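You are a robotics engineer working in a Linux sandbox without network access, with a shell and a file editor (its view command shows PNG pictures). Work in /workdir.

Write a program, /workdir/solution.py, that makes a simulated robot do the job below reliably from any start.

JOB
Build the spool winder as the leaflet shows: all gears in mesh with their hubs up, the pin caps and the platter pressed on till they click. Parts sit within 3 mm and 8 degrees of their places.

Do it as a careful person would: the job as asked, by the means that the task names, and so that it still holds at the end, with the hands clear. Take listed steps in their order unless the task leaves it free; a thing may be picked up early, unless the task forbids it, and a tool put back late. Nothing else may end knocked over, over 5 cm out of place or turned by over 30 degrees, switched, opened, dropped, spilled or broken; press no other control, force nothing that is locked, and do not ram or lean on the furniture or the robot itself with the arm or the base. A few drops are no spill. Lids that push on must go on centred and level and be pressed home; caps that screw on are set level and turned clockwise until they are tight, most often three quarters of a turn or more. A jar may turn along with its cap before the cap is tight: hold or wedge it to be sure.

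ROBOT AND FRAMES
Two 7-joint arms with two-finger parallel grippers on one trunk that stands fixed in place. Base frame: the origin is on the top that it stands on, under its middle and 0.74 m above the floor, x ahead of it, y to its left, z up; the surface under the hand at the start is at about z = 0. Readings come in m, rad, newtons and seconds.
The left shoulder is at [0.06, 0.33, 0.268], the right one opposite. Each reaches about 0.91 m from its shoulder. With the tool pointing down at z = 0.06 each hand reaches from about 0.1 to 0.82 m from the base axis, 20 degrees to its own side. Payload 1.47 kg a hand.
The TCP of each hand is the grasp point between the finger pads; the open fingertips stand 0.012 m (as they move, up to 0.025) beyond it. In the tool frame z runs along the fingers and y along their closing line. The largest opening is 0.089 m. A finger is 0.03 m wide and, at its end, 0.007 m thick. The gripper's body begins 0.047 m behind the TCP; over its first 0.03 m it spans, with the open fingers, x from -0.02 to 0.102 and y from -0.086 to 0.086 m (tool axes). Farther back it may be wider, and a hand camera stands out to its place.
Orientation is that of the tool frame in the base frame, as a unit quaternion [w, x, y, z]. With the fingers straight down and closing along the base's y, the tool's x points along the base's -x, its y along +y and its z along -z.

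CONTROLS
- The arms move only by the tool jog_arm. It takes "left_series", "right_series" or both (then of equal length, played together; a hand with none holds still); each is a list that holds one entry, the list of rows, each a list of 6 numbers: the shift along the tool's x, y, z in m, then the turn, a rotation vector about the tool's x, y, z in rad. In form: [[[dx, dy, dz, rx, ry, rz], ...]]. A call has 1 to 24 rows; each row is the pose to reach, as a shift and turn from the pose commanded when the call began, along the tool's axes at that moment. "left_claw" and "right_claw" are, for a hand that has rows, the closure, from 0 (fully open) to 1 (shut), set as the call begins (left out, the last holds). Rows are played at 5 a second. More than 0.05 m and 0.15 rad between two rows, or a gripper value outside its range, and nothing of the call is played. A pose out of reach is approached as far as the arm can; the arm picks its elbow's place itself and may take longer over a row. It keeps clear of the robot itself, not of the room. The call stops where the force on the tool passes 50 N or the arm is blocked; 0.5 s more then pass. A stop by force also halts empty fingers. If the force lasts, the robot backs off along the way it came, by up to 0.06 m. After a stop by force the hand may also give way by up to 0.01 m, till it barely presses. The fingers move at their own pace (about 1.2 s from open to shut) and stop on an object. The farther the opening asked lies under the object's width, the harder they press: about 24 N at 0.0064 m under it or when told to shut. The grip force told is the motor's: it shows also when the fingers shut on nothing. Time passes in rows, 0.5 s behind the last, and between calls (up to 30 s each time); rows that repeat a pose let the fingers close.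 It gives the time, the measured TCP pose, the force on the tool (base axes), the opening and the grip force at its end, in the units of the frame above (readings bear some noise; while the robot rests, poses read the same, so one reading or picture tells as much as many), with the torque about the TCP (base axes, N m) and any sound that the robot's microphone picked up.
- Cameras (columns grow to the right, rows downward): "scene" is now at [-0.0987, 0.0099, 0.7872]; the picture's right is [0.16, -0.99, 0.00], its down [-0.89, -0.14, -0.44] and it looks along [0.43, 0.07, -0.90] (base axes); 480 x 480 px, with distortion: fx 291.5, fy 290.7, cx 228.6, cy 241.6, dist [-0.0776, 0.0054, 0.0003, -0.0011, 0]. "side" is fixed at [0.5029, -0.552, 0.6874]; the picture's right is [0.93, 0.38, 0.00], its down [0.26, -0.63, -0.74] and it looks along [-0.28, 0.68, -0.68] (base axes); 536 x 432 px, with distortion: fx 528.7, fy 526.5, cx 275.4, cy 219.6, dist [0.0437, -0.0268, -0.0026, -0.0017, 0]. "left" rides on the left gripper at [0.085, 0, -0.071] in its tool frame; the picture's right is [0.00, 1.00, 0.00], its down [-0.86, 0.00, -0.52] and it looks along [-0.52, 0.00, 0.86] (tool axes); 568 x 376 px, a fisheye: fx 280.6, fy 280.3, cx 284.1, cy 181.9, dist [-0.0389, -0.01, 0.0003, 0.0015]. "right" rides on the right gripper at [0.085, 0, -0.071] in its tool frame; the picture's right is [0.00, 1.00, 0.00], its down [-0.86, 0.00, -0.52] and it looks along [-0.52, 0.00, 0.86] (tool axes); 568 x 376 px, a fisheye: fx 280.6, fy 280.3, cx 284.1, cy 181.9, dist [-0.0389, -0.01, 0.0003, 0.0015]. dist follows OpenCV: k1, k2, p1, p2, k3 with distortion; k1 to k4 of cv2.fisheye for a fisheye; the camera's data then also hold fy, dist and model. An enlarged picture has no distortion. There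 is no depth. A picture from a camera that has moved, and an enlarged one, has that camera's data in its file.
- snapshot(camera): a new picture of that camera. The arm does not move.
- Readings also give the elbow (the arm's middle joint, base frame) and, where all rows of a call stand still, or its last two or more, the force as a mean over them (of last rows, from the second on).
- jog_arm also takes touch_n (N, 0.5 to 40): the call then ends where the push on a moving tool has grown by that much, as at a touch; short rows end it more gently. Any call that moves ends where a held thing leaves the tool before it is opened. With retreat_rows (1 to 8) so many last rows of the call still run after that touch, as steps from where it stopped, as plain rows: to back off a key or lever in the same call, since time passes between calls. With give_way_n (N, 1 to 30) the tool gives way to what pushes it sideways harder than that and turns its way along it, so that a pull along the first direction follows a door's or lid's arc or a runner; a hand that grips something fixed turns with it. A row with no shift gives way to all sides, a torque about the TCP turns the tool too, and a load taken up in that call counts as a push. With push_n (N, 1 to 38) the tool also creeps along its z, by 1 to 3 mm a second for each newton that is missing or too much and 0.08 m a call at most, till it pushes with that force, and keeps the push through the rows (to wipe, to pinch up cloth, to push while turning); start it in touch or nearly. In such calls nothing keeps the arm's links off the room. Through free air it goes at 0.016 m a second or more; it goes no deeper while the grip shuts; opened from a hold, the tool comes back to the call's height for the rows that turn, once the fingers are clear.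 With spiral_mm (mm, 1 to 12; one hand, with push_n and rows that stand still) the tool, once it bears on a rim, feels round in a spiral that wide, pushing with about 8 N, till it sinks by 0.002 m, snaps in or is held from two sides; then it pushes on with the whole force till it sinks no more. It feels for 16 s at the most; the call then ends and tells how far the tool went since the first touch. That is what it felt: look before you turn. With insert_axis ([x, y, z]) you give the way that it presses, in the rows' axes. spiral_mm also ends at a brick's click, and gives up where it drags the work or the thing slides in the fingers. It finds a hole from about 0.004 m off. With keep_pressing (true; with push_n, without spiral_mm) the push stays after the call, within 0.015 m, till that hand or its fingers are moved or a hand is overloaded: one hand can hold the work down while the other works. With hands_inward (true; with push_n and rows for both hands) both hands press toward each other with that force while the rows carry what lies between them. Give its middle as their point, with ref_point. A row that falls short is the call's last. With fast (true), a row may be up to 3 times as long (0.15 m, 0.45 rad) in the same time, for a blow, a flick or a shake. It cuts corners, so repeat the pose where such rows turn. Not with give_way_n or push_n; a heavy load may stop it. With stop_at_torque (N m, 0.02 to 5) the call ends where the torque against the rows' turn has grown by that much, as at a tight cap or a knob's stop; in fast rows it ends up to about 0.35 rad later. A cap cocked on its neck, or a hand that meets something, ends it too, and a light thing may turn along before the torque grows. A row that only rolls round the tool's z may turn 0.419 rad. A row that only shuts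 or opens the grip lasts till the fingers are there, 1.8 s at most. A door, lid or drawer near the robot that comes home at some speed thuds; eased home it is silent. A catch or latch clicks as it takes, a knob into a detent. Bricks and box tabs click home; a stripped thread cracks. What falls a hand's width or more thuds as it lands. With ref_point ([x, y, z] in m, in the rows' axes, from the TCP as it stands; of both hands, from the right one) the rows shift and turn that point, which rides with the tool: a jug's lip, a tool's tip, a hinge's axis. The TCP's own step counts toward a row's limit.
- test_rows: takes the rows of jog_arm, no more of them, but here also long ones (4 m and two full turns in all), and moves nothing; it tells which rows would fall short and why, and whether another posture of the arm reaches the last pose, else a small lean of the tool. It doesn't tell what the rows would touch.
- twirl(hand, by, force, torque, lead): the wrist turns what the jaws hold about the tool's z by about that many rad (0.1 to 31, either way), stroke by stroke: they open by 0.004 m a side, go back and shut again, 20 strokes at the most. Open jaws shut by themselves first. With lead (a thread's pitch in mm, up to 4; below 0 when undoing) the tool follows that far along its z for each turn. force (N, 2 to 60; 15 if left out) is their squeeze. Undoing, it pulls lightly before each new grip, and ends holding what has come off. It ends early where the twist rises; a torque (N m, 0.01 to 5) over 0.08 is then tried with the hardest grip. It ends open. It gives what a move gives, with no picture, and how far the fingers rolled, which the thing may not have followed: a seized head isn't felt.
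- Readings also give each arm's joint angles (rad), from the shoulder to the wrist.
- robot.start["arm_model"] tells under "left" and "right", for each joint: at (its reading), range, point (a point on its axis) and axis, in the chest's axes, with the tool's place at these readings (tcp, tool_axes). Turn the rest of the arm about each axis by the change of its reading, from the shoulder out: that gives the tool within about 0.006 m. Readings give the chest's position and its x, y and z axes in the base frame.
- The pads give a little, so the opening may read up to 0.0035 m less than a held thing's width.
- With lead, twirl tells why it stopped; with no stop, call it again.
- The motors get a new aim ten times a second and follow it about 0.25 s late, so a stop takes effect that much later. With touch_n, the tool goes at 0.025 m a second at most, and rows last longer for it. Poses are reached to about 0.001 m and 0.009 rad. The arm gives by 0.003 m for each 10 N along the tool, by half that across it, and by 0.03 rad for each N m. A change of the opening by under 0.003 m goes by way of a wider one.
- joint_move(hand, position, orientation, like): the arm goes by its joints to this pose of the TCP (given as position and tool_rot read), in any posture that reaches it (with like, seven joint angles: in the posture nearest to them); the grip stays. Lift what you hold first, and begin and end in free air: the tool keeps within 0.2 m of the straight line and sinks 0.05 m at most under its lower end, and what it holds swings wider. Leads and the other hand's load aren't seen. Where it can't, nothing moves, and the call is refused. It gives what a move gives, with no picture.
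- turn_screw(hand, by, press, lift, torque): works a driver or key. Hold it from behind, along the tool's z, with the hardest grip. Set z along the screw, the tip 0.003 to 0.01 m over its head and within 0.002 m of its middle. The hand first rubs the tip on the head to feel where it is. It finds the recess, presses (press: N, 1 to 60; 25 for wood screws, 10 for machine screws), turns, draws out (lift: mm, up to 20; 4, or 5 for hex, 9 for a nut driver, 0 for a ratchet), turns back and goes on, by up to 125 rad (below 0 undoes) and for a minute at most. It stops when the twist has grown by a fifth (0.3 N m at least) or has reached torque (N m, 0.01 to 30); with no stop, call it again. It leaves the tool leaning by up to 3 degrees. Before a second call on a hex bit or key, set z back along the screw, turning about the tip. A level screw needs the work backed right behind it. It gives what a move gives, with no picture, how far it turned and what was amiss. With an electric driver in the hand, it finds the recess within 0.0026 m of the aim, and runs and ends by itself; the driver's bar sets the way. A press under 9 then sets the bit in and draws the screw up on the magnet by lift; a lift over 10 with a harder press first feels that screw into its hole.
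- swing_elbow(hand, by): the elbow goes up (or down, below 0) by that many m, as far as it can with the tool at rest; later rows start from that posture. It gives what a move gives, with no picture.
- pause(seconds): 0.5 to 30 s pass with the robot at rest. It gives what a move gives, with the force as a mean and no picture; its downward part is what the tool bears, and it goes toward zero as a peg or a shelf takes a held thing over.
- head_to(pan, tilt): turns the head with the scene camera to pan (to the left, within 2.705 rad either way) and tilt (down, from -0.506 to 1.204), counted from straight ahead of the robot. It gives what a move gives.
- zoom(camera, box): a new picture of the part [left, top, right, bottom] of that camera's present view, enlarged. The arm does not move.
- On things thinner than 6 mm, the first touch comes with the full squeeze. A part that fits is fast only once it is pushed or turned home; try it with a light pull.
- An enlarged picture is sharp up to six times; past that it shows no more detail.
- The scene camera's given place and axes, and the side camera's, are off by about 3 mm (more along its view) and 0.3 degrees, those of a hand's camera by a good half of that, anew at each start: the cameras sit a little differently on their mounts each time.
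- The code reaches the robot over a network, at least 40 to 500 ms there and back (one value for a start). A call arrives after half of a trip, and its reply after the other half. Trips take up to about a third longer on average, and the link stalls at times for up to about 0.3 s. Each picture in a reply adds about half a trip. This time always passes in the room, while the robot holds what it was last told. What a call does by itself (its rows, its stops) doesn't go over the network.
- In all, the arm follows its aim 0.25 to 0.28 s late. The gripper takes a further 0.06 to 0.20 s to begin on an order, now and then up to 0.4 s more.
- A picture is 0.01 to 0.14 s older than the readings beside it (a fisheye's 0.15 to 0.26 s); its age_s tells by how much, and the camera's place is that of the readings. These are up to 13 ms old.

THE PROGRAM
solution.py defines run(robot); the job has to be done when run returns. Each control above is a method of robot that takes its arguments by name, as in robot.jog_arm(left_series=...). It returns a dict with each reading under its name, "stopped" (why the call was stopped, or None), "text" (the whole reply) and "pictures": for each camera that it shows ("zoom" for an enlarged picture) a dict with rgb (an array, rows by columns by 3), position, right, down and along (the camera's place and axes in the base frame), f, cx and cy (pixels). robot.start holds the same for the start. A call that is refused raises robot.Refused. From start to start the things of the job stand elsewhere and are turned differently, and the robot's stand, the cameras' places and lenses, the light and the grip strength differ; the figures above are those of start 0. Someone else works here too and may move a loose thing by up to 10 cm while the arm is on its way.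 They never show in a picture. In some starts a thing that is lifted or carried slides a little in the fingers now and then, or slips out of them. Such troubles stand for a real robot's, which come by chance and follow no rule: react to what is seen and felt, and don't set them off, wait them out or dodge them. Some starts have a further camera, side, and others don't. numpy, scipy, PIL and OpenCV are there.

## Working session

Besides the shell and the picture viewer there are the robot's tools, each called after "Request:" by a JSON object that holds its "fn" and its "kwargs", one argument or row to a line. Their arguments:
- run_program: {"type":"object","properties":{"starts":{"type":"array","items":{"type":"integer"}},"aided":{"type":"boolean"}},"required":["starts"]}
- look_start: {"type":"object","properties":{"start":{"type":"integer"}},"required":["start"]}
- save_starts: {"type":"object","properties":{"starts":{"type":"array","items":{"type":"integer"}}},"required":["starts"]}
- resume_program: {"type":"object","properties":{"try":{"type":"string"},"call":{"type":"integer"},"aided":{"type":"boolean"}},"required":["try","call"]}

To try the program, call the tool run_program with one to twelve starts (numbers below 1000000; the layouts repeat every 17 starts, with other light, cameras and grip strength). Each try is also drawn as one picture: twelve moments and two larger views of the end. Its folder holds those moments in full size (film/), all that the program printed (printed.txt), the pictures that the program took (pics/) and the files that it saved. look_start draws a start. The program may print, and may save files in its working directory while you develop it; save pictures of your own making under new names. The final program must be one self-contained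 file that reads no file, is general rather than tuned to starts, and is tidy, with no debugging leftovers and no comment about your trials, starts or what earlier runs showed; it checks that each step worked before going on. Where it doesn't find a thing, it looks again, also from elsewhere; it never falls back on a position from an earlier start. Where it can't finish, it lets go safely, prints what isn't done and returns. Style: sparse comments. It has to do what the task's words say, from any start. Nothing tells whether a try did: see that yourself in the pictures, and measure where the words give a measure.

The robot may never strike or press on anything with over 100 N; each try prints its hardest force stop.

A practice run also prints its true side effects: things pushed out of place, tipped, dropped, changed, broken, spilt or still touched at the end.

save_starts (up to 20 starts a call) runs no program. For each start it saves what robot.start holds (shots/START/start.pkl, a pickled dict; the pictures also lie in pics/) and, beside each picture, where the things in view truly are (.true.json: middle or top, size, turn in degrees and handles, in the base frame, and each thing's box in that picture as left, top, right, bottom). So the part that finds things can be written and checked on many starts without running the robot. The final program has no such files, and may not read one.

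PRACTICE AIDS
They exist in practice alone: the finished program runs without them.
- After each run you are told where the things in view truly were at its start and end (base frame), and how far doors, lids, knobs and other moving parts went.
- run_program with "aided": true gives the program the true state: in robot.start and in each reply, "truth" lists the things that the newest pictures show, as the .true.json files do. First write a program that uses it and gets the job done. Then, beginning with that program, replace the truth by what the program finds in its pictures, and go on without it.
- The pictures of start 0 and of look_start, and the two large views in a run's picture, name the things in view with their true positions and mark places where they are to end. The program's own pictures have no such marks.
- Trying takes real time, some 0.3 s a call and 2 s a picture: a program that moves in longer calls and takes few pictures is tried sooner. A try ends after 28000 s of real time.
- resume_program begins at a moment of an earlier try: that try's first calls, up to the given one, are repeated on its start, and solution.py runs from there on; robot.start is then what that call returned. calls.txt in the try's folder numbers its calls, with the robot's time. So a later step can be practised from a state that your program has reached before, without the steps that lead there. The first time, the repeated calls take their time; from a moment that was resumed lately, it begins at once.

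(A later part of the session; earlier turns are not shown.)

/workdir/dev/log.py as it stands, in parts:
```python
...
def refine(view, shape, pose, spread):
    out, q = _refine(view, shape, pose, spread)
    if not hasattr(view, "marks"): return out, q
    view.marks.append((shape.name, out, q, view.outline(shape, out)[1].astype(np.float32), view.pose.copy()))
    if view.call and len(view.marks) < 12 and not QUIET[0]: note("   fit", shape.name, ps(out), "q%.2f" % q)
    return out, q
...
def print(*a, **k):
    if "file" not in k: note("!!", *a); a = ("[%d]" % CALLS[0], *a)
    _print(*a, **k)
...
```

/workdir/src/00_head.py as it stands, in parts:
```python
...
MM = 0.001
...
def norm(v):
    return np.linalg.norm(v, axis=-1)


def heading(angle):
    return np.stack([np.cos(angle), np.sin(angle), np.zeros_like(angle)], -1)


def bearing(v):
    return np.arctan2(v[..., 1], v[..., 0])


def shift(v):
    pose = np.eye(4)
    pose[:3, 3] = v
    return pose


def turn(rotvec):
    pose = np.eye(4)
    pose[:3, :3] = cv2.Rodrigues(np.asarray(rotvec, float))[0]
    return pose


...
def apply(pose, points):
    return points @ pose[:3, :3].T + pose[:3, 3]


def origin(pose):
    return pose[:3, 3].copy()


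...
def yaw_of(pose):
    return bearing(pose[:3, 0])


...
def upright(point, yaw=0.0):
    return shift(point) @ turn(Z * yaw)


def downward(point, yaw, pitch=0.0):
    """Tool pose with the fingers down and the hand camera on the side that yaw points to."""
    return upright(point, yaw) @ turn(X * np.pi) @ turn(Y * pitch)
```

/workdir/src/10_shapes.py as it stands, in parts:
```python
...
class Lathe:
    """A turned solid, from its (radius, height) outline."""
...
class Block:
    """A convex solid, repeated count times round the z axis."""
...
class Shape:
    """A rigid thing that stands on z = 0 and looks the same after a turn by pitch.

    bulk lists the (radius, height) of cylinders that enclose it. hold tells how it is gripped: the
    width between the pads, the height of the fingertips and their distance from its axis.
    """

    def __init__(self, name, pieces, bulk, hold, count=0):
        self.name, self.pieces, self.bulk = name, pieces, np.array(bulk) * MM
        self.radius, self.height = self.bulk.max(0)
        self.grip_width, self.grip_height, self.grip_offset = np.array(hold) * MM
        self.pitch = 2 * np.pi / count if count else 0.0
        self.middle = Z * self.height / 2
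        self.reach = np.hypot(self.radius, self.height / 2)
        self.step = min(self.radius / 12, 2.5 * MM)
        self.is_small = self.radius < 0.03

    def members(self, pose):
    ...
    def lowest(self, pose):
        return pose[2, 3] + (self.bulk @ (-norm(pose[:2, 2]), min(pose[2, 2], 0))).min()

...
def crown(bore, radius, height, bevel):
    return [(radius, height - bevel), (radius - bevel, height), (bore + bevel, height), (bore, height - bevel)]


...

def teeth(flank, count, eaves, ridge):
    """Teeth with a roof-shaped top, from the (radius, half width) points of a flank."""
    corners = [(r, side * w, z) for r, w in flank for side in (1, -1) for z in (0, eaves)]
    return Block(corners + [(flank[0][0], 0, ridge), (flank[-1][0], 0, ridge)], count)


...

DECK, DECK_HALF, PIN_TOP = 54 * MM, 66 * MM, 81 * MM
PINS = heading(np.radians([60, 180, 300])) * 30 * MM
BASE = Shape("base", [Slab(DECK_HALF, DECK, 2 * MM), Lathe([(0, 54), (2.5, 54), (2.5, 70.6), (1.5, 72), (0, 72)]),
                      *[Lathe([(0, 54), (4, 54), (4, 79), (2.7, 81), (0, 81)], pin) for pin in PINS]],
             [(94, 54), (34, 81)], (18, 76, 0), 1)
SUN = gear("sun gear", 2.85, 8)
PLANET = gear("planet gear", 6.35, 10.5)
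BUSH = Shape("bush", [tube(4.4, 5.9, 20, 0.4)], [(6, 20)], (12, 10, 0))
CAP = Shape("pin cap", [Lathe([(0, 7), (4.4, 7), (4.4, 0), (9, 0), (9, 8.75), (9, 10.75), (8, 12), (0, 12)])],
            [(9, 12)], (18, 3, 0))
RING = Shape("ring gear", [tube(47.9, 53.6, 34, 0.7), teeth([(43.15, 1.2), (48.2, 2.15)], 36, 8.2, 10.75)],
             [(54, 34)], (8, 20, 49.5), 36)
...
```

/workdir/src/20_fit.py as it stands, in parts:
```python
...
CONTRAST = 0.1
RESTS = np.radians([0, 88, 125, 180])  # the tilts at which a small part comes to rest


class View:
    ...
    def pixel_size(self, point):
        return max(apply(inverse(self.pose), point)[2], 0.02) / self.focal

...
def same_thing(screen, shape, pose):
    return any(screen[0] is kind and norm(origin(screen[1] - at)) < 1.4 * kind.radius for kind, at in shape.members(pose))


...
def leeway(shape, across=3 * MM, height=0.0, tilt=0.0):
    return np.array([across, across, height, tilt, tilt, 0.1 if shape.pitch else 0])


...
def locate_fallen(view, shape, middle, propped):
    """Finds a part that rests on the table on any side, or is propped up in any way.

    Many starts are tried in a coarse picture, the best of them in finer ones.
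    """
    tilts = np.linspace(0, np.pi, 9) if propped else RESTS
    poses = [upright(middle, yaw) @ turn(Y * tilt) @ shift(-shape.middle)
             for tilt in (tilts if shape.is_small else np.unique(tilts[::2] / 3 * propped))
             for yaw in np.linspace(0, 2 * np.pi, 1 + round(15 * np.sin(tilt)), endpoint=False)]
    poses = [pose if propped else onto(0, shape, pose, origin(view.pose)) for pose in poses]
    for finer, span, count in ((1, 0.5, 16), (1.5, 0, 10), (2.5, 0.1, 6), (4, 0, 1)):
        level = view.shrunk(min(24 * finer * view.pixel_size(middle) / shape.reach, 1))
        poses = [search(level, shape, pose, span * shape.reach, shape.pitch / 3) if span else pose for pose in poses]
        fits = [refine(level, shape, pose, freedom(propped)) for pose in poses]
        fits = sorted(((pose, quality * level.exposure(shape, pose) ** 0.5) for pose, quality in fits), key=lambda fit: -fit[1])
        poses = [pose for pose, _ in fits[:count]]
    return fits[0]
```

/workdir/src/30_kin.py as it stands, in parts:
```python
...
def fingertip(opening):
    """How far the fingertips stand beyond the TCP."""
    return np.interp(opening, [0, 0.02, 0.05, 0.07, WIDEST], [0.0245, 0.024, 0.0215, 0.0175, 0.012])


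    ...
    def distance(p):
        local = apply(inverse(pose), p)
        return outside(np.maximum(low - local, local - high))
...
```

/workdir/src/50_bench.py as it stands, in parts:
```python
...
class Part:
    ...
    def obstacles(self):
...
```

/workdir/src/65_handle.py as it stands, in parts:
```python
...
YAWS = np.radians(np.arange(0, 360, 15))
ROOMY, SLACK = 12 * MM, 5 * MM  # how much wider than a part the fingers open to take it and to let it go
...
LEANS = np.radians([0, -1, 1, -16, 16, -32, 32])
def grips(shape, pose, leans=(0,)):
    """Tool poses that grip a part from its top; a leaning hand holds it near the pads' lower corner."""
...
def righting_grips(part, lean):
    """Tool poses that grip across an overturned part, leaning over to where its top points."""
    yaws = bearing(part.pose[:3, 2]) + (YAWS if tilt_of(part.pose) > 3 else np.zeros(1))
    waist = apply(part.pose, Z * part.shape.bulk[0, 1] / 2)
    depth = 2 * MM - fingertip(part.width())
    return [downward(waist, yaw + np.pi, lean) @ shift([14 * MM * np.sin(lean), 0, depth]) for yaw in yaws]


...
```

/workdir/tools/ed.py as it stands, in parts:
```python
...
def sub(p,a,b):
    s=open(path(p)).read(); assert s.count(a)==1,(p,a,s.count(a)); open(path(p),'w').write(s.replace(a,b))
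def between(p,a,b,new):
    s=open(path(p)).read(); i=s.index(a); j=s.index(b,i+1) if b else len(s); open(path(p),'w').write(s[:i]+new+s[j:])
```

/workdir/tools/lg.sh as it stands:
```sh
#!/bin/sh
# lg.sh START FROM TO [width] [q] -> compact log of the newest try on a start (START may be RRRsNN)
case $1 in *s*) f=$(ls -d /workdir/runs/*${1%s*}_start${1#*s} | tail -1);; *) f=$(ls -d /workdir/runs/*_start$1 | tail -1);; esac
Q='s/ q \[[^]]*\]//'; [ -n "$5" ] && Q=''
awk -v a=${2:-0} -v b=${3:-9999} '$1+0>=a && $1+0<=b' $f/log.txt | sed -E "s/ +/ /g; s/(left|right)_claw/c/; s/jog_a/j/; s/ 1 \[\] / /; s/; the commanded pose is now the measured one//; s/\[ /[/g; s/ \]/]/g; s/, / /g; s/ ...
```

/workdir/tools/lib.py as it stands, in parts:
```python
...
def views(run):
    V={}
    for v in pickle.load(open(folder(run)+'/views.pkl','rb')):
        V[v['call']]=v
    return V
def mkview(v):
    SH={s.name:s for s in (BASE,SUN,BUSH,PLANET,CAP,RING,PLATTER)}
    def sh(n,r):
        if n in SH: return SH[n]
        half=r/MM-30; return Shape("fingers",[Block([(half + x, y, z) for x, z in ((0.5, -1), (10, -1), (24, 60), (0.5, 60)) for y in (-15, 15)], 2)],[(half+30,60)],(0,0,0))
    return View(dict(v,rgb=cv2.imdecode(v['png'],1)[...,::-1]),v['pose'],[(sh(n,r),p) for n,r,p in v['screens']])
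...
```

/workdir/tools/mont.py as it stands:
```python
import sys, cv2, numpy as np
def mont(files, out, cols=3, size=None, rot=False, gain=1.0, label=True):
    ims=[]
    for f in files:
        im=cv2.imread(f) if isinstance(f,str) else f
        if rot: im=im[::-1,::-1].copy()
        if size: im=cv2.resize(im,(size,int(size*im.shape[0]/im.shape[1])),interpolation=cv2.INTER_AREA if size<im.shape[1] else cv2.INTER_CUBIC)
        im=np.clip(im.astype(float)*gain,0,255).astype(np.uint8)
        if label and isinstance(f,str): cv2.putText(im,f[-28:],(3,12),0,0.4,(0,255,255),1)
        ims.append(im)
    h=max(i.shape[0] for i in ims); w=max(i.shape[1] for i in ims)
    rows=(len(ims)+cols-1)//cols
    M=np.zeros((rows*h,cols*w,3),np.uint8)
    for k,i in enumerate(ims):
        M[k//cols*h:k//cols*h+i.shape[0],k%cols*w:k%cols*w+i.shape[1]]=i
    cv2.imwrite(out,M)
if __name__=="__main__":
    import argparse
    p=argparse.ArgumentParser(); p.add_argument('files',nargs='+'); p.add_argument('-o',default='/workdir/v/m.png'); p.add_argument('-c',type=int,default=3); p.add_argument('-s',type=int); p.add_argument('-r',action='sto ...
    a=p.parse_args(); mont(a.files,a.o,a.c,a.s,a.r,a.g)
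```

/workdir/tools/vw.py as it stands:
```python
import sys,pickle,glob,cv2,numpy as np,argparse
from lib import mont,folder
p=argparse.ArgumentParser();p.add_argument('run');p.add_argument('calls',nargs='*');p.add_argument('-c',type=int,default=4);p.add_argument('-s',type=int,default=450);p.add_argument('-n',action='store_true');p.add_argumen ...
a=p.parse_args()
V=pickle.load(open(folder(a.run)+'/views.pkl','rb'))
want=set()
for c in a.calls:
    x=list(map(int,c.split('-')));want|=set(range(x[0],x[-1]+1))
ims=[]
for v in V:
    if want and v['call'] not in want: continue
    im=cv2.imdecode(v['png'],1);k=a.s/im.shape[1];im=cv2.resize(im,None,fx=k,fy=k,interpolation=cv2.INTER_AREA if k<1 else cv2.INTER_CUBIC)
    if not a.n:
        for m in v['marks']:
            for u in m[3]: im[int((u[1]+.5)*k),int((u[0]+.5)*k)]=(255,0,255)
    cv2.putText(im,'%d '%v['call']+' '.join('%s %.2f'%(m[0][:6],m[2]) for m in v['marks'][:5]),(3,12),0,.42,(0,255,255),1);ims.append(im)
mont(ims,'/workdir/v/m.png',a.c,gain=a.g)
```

```bash
cd /workdir && tools/lg.sh 26s103 40 110 210 | grep -v " fit base\|joint " | head -60
```

```text
 46 8 == found [(sun g 419 101 0) (plane 461 229 0) (pin c 315 143 0) (pin c 284 92 0) (bush 396 177 0) (plane 116 117 0) (pin c 177 209 0) (plane 499 336 0) (bush 213 319 0) (platt 373 584 0) (bush 213 356 0) 
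 46 8 ===== sun gear
 46 8 == approach left 3.5 (418.8 100.9 35.1 y-36.4 t180.0) [-0.57 -0.07 0. 2.3 0. 0.92 0.07]
 48 30 fit sun gear (418.8 101.0 0.0 y9.2 t0.0) q0.08
 48 30 fit sun gear (416.1 105.6 0.0 y10.2 t0.0) q0.49
 48 30 fit sun gear (416.1 105.6 0.0 y10.2 t0.0) q0.49
 49 33 j l 8 [-4.95 -2.2 118.9] {c: 0.69} -> [416.2 106.5 51.] F [0.0 0.3 1.0] w 0.028 0.1 
 50 33 fit sun gear (416.0 105.7 0.0 y9.7 t0.0) q0.01
 50 33 fit sun gear (415.2 106.0 -0.0 y6.5 t0.0) q0.03
 50 33 fit sun gear (412.9 102.7 0.0 y1.7 t0.0) q0.03
 50 33 !! sun gear: the sun gear is no longer where it was
 51 35 j l 4 [0. 0. -20.] -> [416.3 106.2 71.2] F [-0.3 0.0 -0.2] w 0.028 0.0 
 52 36 j l 5 [0. 0. -98.9] -> [415.5 105.2 170.5] F [-0.9 0.1 -0.3] w 0.028 0.2 
 52 36 == survey for [sun gear]
 54 36 == found [(plane 461 229 0) (pin c 315 143 0) (pin c 284 92 0) (bush 396 177 0) (plane 116 117 0) (pin c 177 209 0) (plane 499 336 0) (bush 213 319 0) (platt 373 584 0) (bush 213 356 0) (ring  166 488 0)
 54 36 ===== sun gear
 54 36 == approach left 3.8 (321.3 92.9 35.1 y-1.6 t180.0) [-0.74 -0.32 0. 2.54 0. 0.92 -0.71]
 56 39 fit sun gear (321.5 93.0 0.0 y12.4 t0.0) q0.06
 56 39 fit sun gear (317.8 98.0 -0.0 y18.0 t0.0) q0.30
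 56 39 fit sun gear (317.9 98.6 0.0 y15.2 t0.0) q0.47
 57 42 j l 8 [-3.6 -5.58 118.9] {c: 0.69} -> [318.3 97.7 51.] F [0.6 -0.1 0.2] w 0.028 0.0 
 58 42 fit sun gear (317.8 98.5 -0.0 y15.2 t0.0) q0.20
 58 42 fit sun gear (317.5 97.9 0.0 y15.0 t0.0) q0.45
 58 42 fit sun gear (317.4 97.9 0.0 y15.0 t0.0) q0.45
 59 44 j l 5 [-0.41 0.73 16.] {touch_n: 5} -> [318. 98.4 35.1] F [-0.1 -0.4 -0.4] w 0.028 0.0 
 60 45 j l 1 [0. 0. 0.] {c: 1.0} -> [318.4 98.2 34.5] F [0.5 -0.7 0.4] w 0.0157 27.7 
 61 45 fit sun gear (317.6 98.4 0.0 y14.2 t0.3) q0.40
 61 45 fit sun gear (317.6 98.4 0.0 y14.8 t0.4) q0.47
 61 45 fit sun gear (317.6 98.4 0.0 y14.8 t0.4) q0.47
 61 45 grasp (-0.8 -0.3 34.5 y-16.5 t179.5) [317.6 98.38 9.5] TRUE [317. 98. 10.] y75.0 t0 z0.0
 62 48 j l 7 [0. 0. -134.9] -> [315.7 99.3 169.9] F [-0.1 -0.6 -1.0] w 0.0157 27.9 
 62 48 == approach left load 2.8 (382.1 387.1 88.5 y-26.7 t179.5) [0.17 -0.41 0.01 2.61 0. 0.95 0.64]
 64 51 j l 1 [-8.71 2.91 0.06] -> [373.2 388.1 169.5] F [-0.4 0.4 0.3] w 0.0157 27.9 
 65 52 j l 1 [0. 0. 0.] -> [373.4 388.4 169.1] F [0.0 0.2 0.3] w 0.0157 27.8 
 66 54 j l 4 [0. 0. 0.] {c: 0.6} -> [373.6 388.5 170.1] F [-0.4 0.0 0.1] w 0.0356 0.0 
 67 55 j l 1 [0. 0. 0.] {c: 1.0} -> [373.6 388.5 170.] F [0.3 -0.1 -0.9] w 0.0 23.1 
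 67 55 !! sun gear: INJECTED over base
 68 56 j l 1 [0. 0. 0.] {c: 0.76} -> [373.6 388.5 169.9] F [-0.2 0.2 0.2] w 0.0206 0.0 
 68 56 == survey for [sun gear]
 68 56 == approach left 0.2 (373.6 328.5 250.0 y-90.0 t180.0) [-0. -0.57 0. 2.41 0. 1.3 1.57]
 71 58 fallen sun gear [332.36 459.76 17.59] t88 q0.06 True TRUE [342. 422. 66.] y6.0 t133 z0.045
 71 58 fallen sun gear [343.35 421.84 66.01] t132 q0.61 P True TRUE [342. 422. 66.] y6.0 t133 z0.045
 71 58 == found [(plane 461 229 0) (pin c 315 143 0) (pin c 284 92 0) (bush 396 177 0) (plane 116 117 0) (pin c 177 209 0) (plane 499 336 0) (bush 213 319 0) (platt 373 584 0) (bush 213 356 0) (ring  166 488 0)
 71 58 == approach right 10.5 (344.4 417.5 91.5 y103.5 t134.2) [0.53 0.91 0.76 1.49 0.09 0.34 -0.99]
 75 86 fit sun gear (341.2 427.9 74.2 y89.2 t132.2) q0.24
 75 86 fit sun gear (341.0 429.4 74.9 y88.2 t131.9) q0.49
 75 86 fit sun gear (341.0 429.5 74.8 y88.1 t131.6) q0.51
 76 89 j r 4 [2.28 -0.53 50.16] {c: 0.48} -> [347.6 400. 113.] F [-0.6 0.1 0.9] w 0.0468 0.1 
 77 89 fit sun gear (341.3 429.5 73.6 y87.9 t132.8) q0.13
 77 89 fit sun gear (343.3 429.6 76.5 y89.4 t132.2) q0.33
 77 89 fit sun gear (343.8 429.8 76.5 y87.3 t131.4) q0.41
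 78 91 j r 7 [0.95 2.78 26.23] {touch_n: 5} -> [347.4 406.8 106.2] F [-0.9 -0.5 0.7] w 0.0468 0.0 TOUCH 
 78 91 !! sun gear: the right arm met something
 79 92 j r 4 [0. -0. -20.] -> [352.1 392. 119.7] F [0.0 -0.4 -0.5] w 0.0468 0.0 
 80 94 j r 3 [0. 0. -49.82] -> [359.9 356.8 154.9] F [-0.2 0.5 0.1] w 0.0468 0.0 
 81 95 j r 4 [0. 0. -20.] -> [362.1 342.9 168.] F [-0.7 -0.2 0.2] w 0.0468 0.1 
 82 96 j r 2 [0. 0. -30.] -> [367.6 322.6 189.1] F [0.4 0.1 -0.4] w 0.0468 0.0 
 82 96 == approach left 40.4 (346.4 418.8 95.2 y103.2 t134.2) [1.04 -0.64 -1.36 2.57 0.12 1.08 -2.03]
 86 104 fit sun gear (344.1 429.2 78.3 y87.8 t131.5) q0.12
 86 104 fit sun gear (340.2 428.2 72.2 y88.7 t132.2) q0.48
```

```bash
cd /workdir && tools/lg.sh 26s103 82 175 170 | grep  "approach\|!!\|TOUCH\|fallen" | head -40; python3 tools/vw.py 26s103 70-100 -c 4 -s 420
```

```text
 82 96 == approach left 40.4 (346.4 418.8 95.2 y103.2 t134.2) [1.04 -0.64 -1.36 2.57 0.12 1.08 -2.03]
 89 109 j l 8 [0.28 0.23 28.02] {touch_n: 5} -> [344.1 413.7 94.7] F [0.0 0.8 0.0] w 0.04 0.0 TOUCH 
 89 109 !! sun gear: the left arm met something
 93 114 == approach right 13.0 (343.0 417.6 90.9 y103.5 t134.2) [0.79 0.79 0.42 1.46 0.65 0.43 -1.34]
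 100 126 j r 7 [-0.16 0.74 27.55] {touch_n: 5} -> [348.6 404.2 105.8] F [-0.5 -1.4 0.5] w 0.0468 0.0 TOUCH 
 100 126 !! sun gear: the right arm met something
 104 132 == approach left 42.7 (345.2 417.1 92.5 y103.4 t134.2) [-1.68 -0.38 1.26 2.48 0.88 1.56 -2.74]
 113 146 j l 8 [0.12 0.92 28.57] {touch_n: 5} -> [343.3 415.9 93.7] F [-0.3 -0.2 0.6] w 0.04 0.1 TOUCH 
 113 146 !! sun gear: the left arm met something
 117 152 == approach left 17.2 (343.1 418.7 90.5 y103.9 t134.2) [0.68 -0.22 -1.01 2.54 0.51 1.22 -2.4]
 122 160 j l 7 [-0.32 0.32 27.44] {touch_n: 5} -> [345.5 405.1 105.3] F [-1.2 -0.6 0.5] w 0.0458 0.0 TOUCH 
 122 160 !! sun gear: the left arm met something
 126 165 == approach right 16.6 (342.9 417.6 91.2 y103.6 t134.2) [0.24 1.45 1.43 1.4 -1.22 0.67 -0.29]
 136 182 j r 7 [-0.94 0.45 27.97] {touch_n: 5} -> [347.7 405.2 106.7] F [0.4 -0.5 -0.4] w 0.0468 0.0 TOUCH 
 136 182 !! sun gear: the right arm met something
 140 186 == approach left 17.5 (344.7 418.0 92.8 y103.7 t134.2) [-0.95 0.52 0.64 2.09 -2.74 -1.12 0.75]
 154 206 j l 7 [-0.39 1.86 27.52] {touch_n: 5} -> [345.6 404.5 104.8] F [-0.9 -0.6 1.4] w 0.0457 0.1 TOUCH 
 154 206 !! sun gear: the left arm met something
 158 210 == approach right 20.6 (342.7 420.1 91.1 y104.1 t145.6) [0.62 0.98 0.77 1.23 -0.31 0.66 -0.64]
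 172 231 j r 7 [1.27 2.1 26.12] {touch_n: 5} -> [347.1 410.4 108.] F [0.2 -1.0 0.7] w 0.0468 0.1 TOUCH 
 172 231 !! sun gear: the right arm met something
 174 234 == approach left 47.1 (345.8 421.6 94.4 y104.0 t145.6) [-0.22 -0.29 0.02 2.6 0.58 1.19 -2.35]
```

View /workdir/v/m.png

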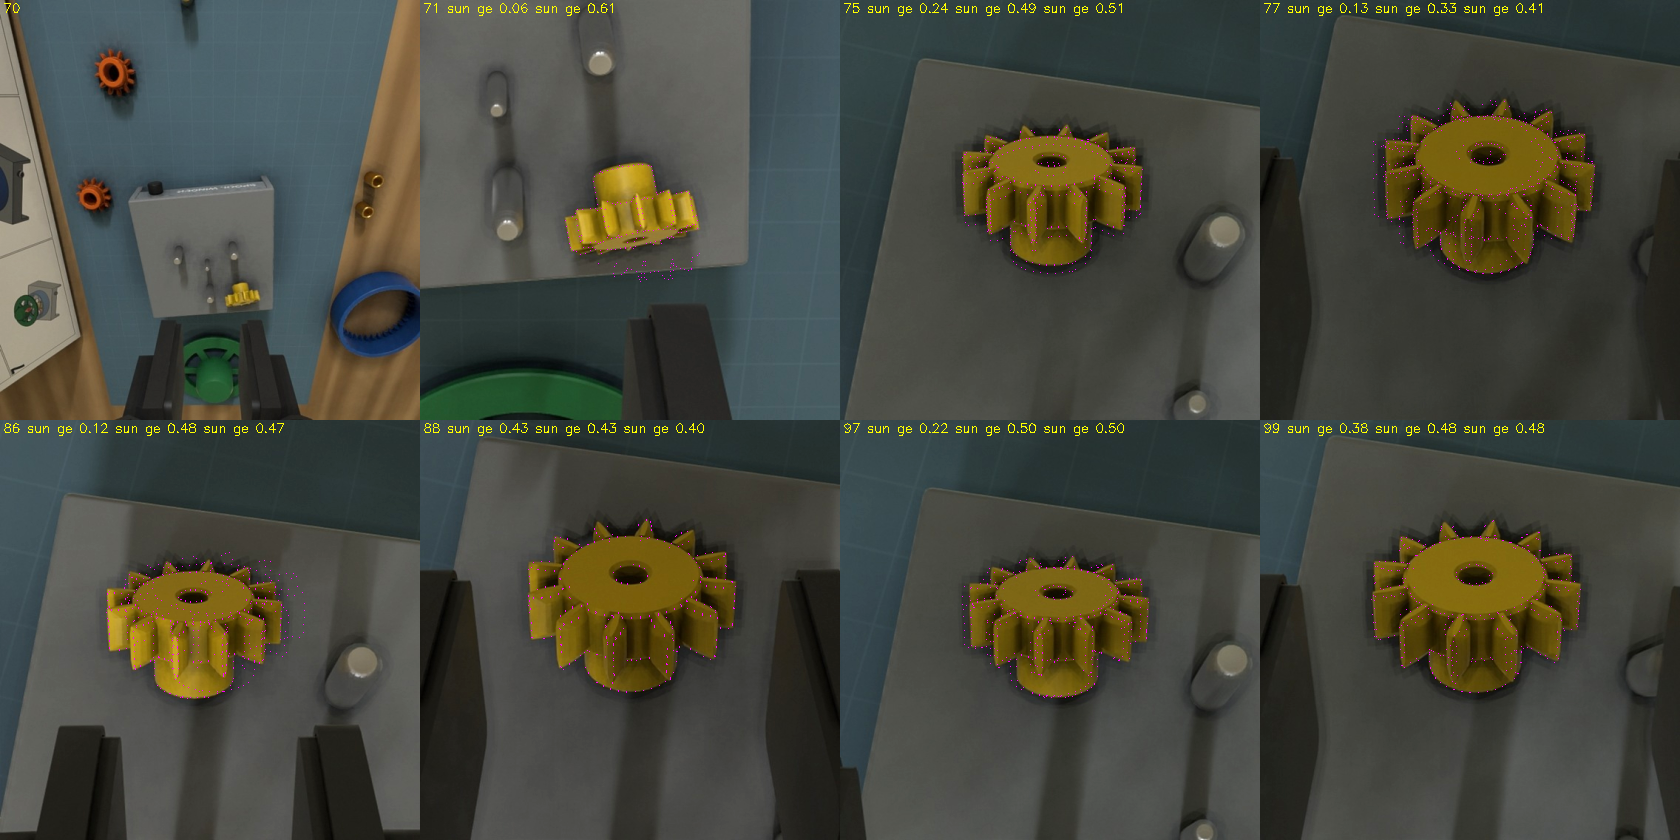

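```bash
cd /workdir && cp -r src src_026
cat > tools/mc.py <<'E'
from lib import *
def hb(opening):
    y, tip = opening / 2 / MM, fingertip(opening) / MM
    half = [(x, y + 4, tip - 4, 4.5) for x in (-4, 4)]+[(x, y + 4, tip - z, 4.5) for x in (-11, 11) for z in range(4,58,7)]
    half += [(0, y + 7.5, tip - z, 8) for z in (15, 27, 39)]
    half += [(0, y + 22, tip - 55, 16), (0, 43 + 0.62 * y, -58, 16), (0, 22, -84, 36), (0, 18, -130, 42),(89, 10, -83, 24), (50, 10, -115, 22), (-32, 10, -101, 28)]
    return np.vstack([half, np.multiply(half, [1, -1, 1, 1])]) * MM
rng=np.random.default_rng(0)
base=Part(BASE,np.eye(4))
def scene(shape,n):
    T=[base,Part(Shape('s',[],[(2.5,18)],(0,0,0)),shift(Z*DECK))]
    if shape is not SUN: T.append(Part(SUN,shift(Z*DECK)))
    if shape is BUSH: T+=[Part(BUSH,shift(p+Z*DECK)) for p in PINS[:n]]
    if shape in(PLANET,CAP): T+=[Part(BUSH,shift(p+Z*DECK)) for p in PINS]+[Part(PLANET,shift(p+Z*DECK)) for p in PINS[:n if shape is PLANET else 3]]
    if shape is CAP: T+=[Part(CAP,shift(p+Z*.075)) for p in PINS[:n]]
    return T
def surf(shape):
    a=heading(np.arange(24)*np.pi/12)
    return np.vstack([a*r*k+Z*z for r,h in shape.bulk for z in np.linspace(0,h,6) for k in (1,.6,.2)])
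def pin(part,lean,off,yaws,centre,w):
    return [downward(apply(part.pose,centre),bearing(part.pose[:3,2])+y+np.pi,lean)@shift([off*MM,0,2*MM-fingertip(w)]) for y in yaws]
C=[(.8,10),(.6,10),(.3,11),(0,0),(0,11),(0,-11),(-.3,-11),(-.55,-10)]
for shape,tilt in ((SUN,0),(SUN,130),(SUN,180),(BUSH,0),(BUSH,90),(PLANET,0),(PLANET,124),(PLANET,180),(CAP,0),(CAP,90),(CAP,180)):
    S=surf(shape);res=[]
    while len(res)<80:
        T=scene(shape,rng.integers(3))
        d=lambda p:np.min([t.distance(p) for t in T],0)
        way=heading(rng.uniform(0,6.28));R=upright(np.zeros(3),rng.uniform(0,6.28))@turn(Y*np.radians(tilt))@shift(-shape.middle)
        for r in np.arange(rng.uniform(0,.06),.064,.001):
            pose=shift(way*r+Z*(DECK+.0002-shape.lowest(R)))@R
            if d(apply(pose,S)).min()>0: break
        else: continue
        part=Part(shape,pose)
        def best(goals,w):
            b=hb(w+SLACK);P=np.array([apply(g,b[:,:3]) for g in goals])
            e=np.min([o(P) for o in base.obstacles()[2:]]+[t.distance(P) for t in T[1:]],0)-b[:,3]
            e=np.where(base.obstacles()[0](P)>b[:,3],e,-1)
            return e.min(1).max()*1e3
        waist=Z*shape.bulk[0,1]/2;w=2*shape.radius
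        if tilt==0: old=best(grips(shape,pose,LEANS),shape.grip_width)
        else: old=best(sum((righting_grips(part,l) for l in (.8,.6,.3,0,-.3)),[]),w)
        across=max(old,best(sum((pin(part,l,o,YAWS if tilt%180==0 else YAWS[::12],waist,w) for l,o in C),[]),w))
        end=max(across,best(sum((pin(part,l,o,YAWS[6::12],shape.middle,shape.height) for l,o in C),[]),shape.height)) if tilt==90 else across
        skew=max(end,best(sum((pin(part,l,o,YAWS[[1,2,10,11,13,14,22,23]],waist,w) for l,o in C),[]),w)) if tilt%90 else end
        res.append((old,across,end,skew))
    res=np.array(res);print(shape.name,tilt,(res>0).mean(0),(res>2).mean(0))
E
cd tools && time python3 mc.py
```

```text
sun gear 0 [1. 1. 1. 1.] [0.88 1.   1.   1.  ]
sun gear 130 [0.66 0.81 0.81 1.  ] [0.54 0.69 0.69 0.96]
sun gear 180 [0.97 1.   1.   1.  ] [0.94 0.99 0.99 0.99]
bush 0 [0.91 0.91 0.91 0.91] [0.75 0.78 0.78 0.78]
bush 90 [0.38 0.61 0.89 0.89] [0.29 0.54 0.82 0.82]
planet gear 0 [1. 1. 1. 1.] [1. 1. 1. 1.]
planet gear 124 [0.54 0.72 0.72 1.  ] [0.5  0.68 0.68 0.96]
planet gear 180 [0.89 0.99 0.99 0.99] [0.81 0.89 0.89 0.89]
pin cap 0 [0.91 0.91 0.91 0.91] [0.91 0.91 0.91 0.91]
pin cap 90 [0.25 0.41 0.88 0.88] [0.19 0.26 0.65 0.65]
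pin cap 180 [0.91 0.93 0.93 0.93] [0.9  0.91 0.91 0.91]
real	0m31.112s
user	0m30.862s
sys	0m0.359s
```

```bash
cd /workdir/tools && cat ed.py && python3 - <<'E'
from ed import *
sub('10','''    width between the pads, the height of the fingertips and their distance from its axis.
    """

    def __init__(self, name, pieces, bulk, hold, count=0):
        self.name, self.pieces, self.bulk = name, pieces, np.array(bulk) * MM
''','''    width between the pads, the height of the fingertips and their distance from its axis. rests are
    the tilts at which it can lie on a level.
    """

    def __init__(self, name, pieces, bulk, hold, count=0, rests=(0,)):
        self.name, self.pieces, self.bulk, self.rests = name, pieces, np.array(bulk) * MM, np.radians(rests)
''')
between('10','def teeth(','DECK, DECK_HALF','''def teeth(flank, count, foot, eaves, ridge):
    """Teeth with roof-shaped ends, from the (radius, half width) points of a flank."""
    corners = [(r, side * w, z) for r, w in flank for side in (1, -1) for z in (foot, eaves)]
    return Block(corners + [(flank[end][0], 0, z) for end in (0, -1) for z in (0, ridge)], count)


def gear(name, bore, hub, foot, rest):
    body = Lathe([(bore, 0), (11.6, 0), (11.6, 8.3), (10.9, 9), (hub, 9), *crown(bore, hub, 19, 0.7)])
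    pieces = [body, teeth([(10.5, 1), (14.8, 1.4), (17.25, 0.45)], 12, foot, 7.3, 9.1)]
    return Shape(name, pieces, [(17.25, 9), (hub, 19)], (2 * hub, 11, 0), 12, (0, rest, 180))


''')
sub('10','gear("sun gear", 2.85, 8)','gear("sun gear", 2.85, 8, 0, 131)')
sub('10','gear("planet gear", 6.35, 10.5)','gear("planet gear", 6.35, 10.5, 1.8, 124)')
sub('10','[(6, 20)], (12, 10, 0))','[(6, 20)], (12, 10, 0), rests=(0, 90))')
sub('10','[(9, 12)], (18, 3, 0))','[(9, 12)], (18, 3, 0), rests=(0, 88, 180))')
sub('20','RESTS = np.radians([0, 88, 125, 180])  # the tilts at which a small part comes to rest\n','')
sub('20','''    tilts = np.linspace(0, np.pi, 9) if propped else RESTS
''','''    leaning = np.linspace(0, np.pi, 9) if shape.is_small else np.linspace(0, 1, 5)
''')
sub('20','for tilt in (tilts if shape.is_small else np.unique(tilts[::2] / 3 * propped))','for tilt in (leaning if propped else shape.rests)')
E
sed -n 160,175p ../src/10_shapes.py; python3 - <<'E'
from lib import *
G={f:gear("planet gear",6.35,10.5,f,124) for f in (0,1.2,1.8)}
R=[]
for run in ('26s102','26s106','26s109','26s110'):
    V=views(run);n=0
    for c,v in V.items():
        M=[m for m in v['marks'] if m[0]=='planet gear' and m[2]>.2]
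        if not M or c%3: continue
        m=max(M,key=lambda m:m[2]);w=mkview(v);w.pose=m[4];w.screens=[s for s in w.screens if not same_thing(s,PLANET,m[1])]
        f=[refine(w,g,m[1],leeway(PLANET,height=.0003)) for g in G.values()]
        R.append([w.pixel_size(origin(m[1]))*1e3]+[q for p,q in f]+[norm(origin(f[2][0]-f[0][0]))*1e3,np.degrees(yaw_of(f[2][0])-yaw_of(f[0][0]))])
R=np.array(R);print(len(R),R.mean(0),R.std(0),R.min(0))
E
```

```text
import glob
def path(p): return glob.glob('/workdir/src/%s*.py'%p)[0] if p[0].isdigit() else '/workdir/'+p
def sub(p,a,b):
    s=open(path(p)).read(); assert s.count(a)==1,(p,a,s.count(a)); open(path(p),'w').write(s.replace(a,b))
def between(p,a,b,new):
    s=open(path(p)).read(); i=s.index(a); j=s.index(b,i+1) if b else len(s); open(path(p),'w').write(s[:i]+new+s[j:])
    corners = [(r, side * w, z) for r, w in flank for side in (1, -1) for z in (foot, eaves)]
    return Block(corners + [(flank[end][0], 0, z) for end in (0, -1) for z in (0, ridge)], count)


def gear(name, bore, hub, foot, rest):
    body = Lathe([(bore, 0), (11.6, 0), (11.6, 8.3), (10.9, 9), (hub, 9), *crown(bore, hub, 19, 0.7)])
    pieces = [body, teeth([(10.5, 1), (14.8, 1.4), (17.25, 0.45)], 12, foot, 7.3, 9.1)]
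    return Shape(name, pieces, [(17.25, 9), (hub, 19)], (2 * hub, 11, 0), 12, (0, rest, 180))


DECK, DECK_HALF, PIN_TOP = 54 * MM, 66 * MM, 81 * MM
PINS = heading(np.radians([60, 180, 300])) * 30 * MM

BASE = Shape("base", [Slab(DECK_HALF, DECK, 2 * MM), Lathe([(0, 54), (2.5, 54), (2.5, 70.6), (1.5, 72), (0, 72)]),
                      *[Lathe([(0, 54), (4, 54), (4, 79), (2.7, 81), (0, 81)], pin) for pin in PINS]],
             [(94, 54), (34, 81)], (18, 76, 0), 1)Traceback (most recent call last):
  File "<stdin>", line 1, in <module>
  File "/workdir/tools/lib.py", line 2, in <module>
    exec(compile(''.join(open(f).read() for f in sorted(glob.glob('/workdir/src/*.py'))),'/workdir/solution.py','exec'))
    ~~~~^^^^^^^^^^^^^^^^^^^^^^^^^^^^^^^^^^^^^^^^^^^^^^^^^^^^^^^^^^^^^^^^^^^^^^^^^^^^^^^^^^^^^^^^^^^^^^^^^^^^^^^^^^^^^^^^
  File "/workdir/solution.py", line 289, in <module>
    [(54, 34)], (8, 20, 49.5), 36)
    
TypeError: teeth() missing 1 required positional argument: 'ridge'
```

```bash
cd /workdir/tools && python3 - <<'E'
from ed import *
sub('10','36, 8.2, 10.75)','36, 0, 8.2, 10.75)')
E
python3 - <<'E'
from lib import *
G={f:gear("planet gear",6.35,10.5,f,124) for f in (0,1.2,1.8)}
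R=[]
for run in ('26s102','26s106','26s109','26s110'):
    V=views(run);n=0
    for c,v in V.items():
        M=[m for m in v['marks'] if m[0]=='planet gear' and m[2]>.2]
        if not M or c%3: continue
        m=max(M,key=lambda m:m[2]);w=mkview(v);w.pose=m[4];w.screens=[s for s in w.screens if not same_thing(s,PLANET,m[1])]
        f=[refine(w,g,m[1],leeway(PLANET,height=.0003)) for g in G.values()]
        R.append([w.pixel_size(origin(m[1]))*1e3]+[q for p,q in f]+[norm(origin(f[2][0]-f[0][0]))*1e3,np.degrees(yaw_of(f[2][0])-yaw_of(f[0][0]))])
R=np.array(R);print(len(R),R.mean(0),R.std(0),R.min(0))
E
```

```text
63 [ 0.39  0.41  0.43  0.43  0.04 -0.04] [0.2  0.06 0.06 0.06 0.04 0.57] [ 0.12  0.3   0.31  0.31  0.   -2.12]
```

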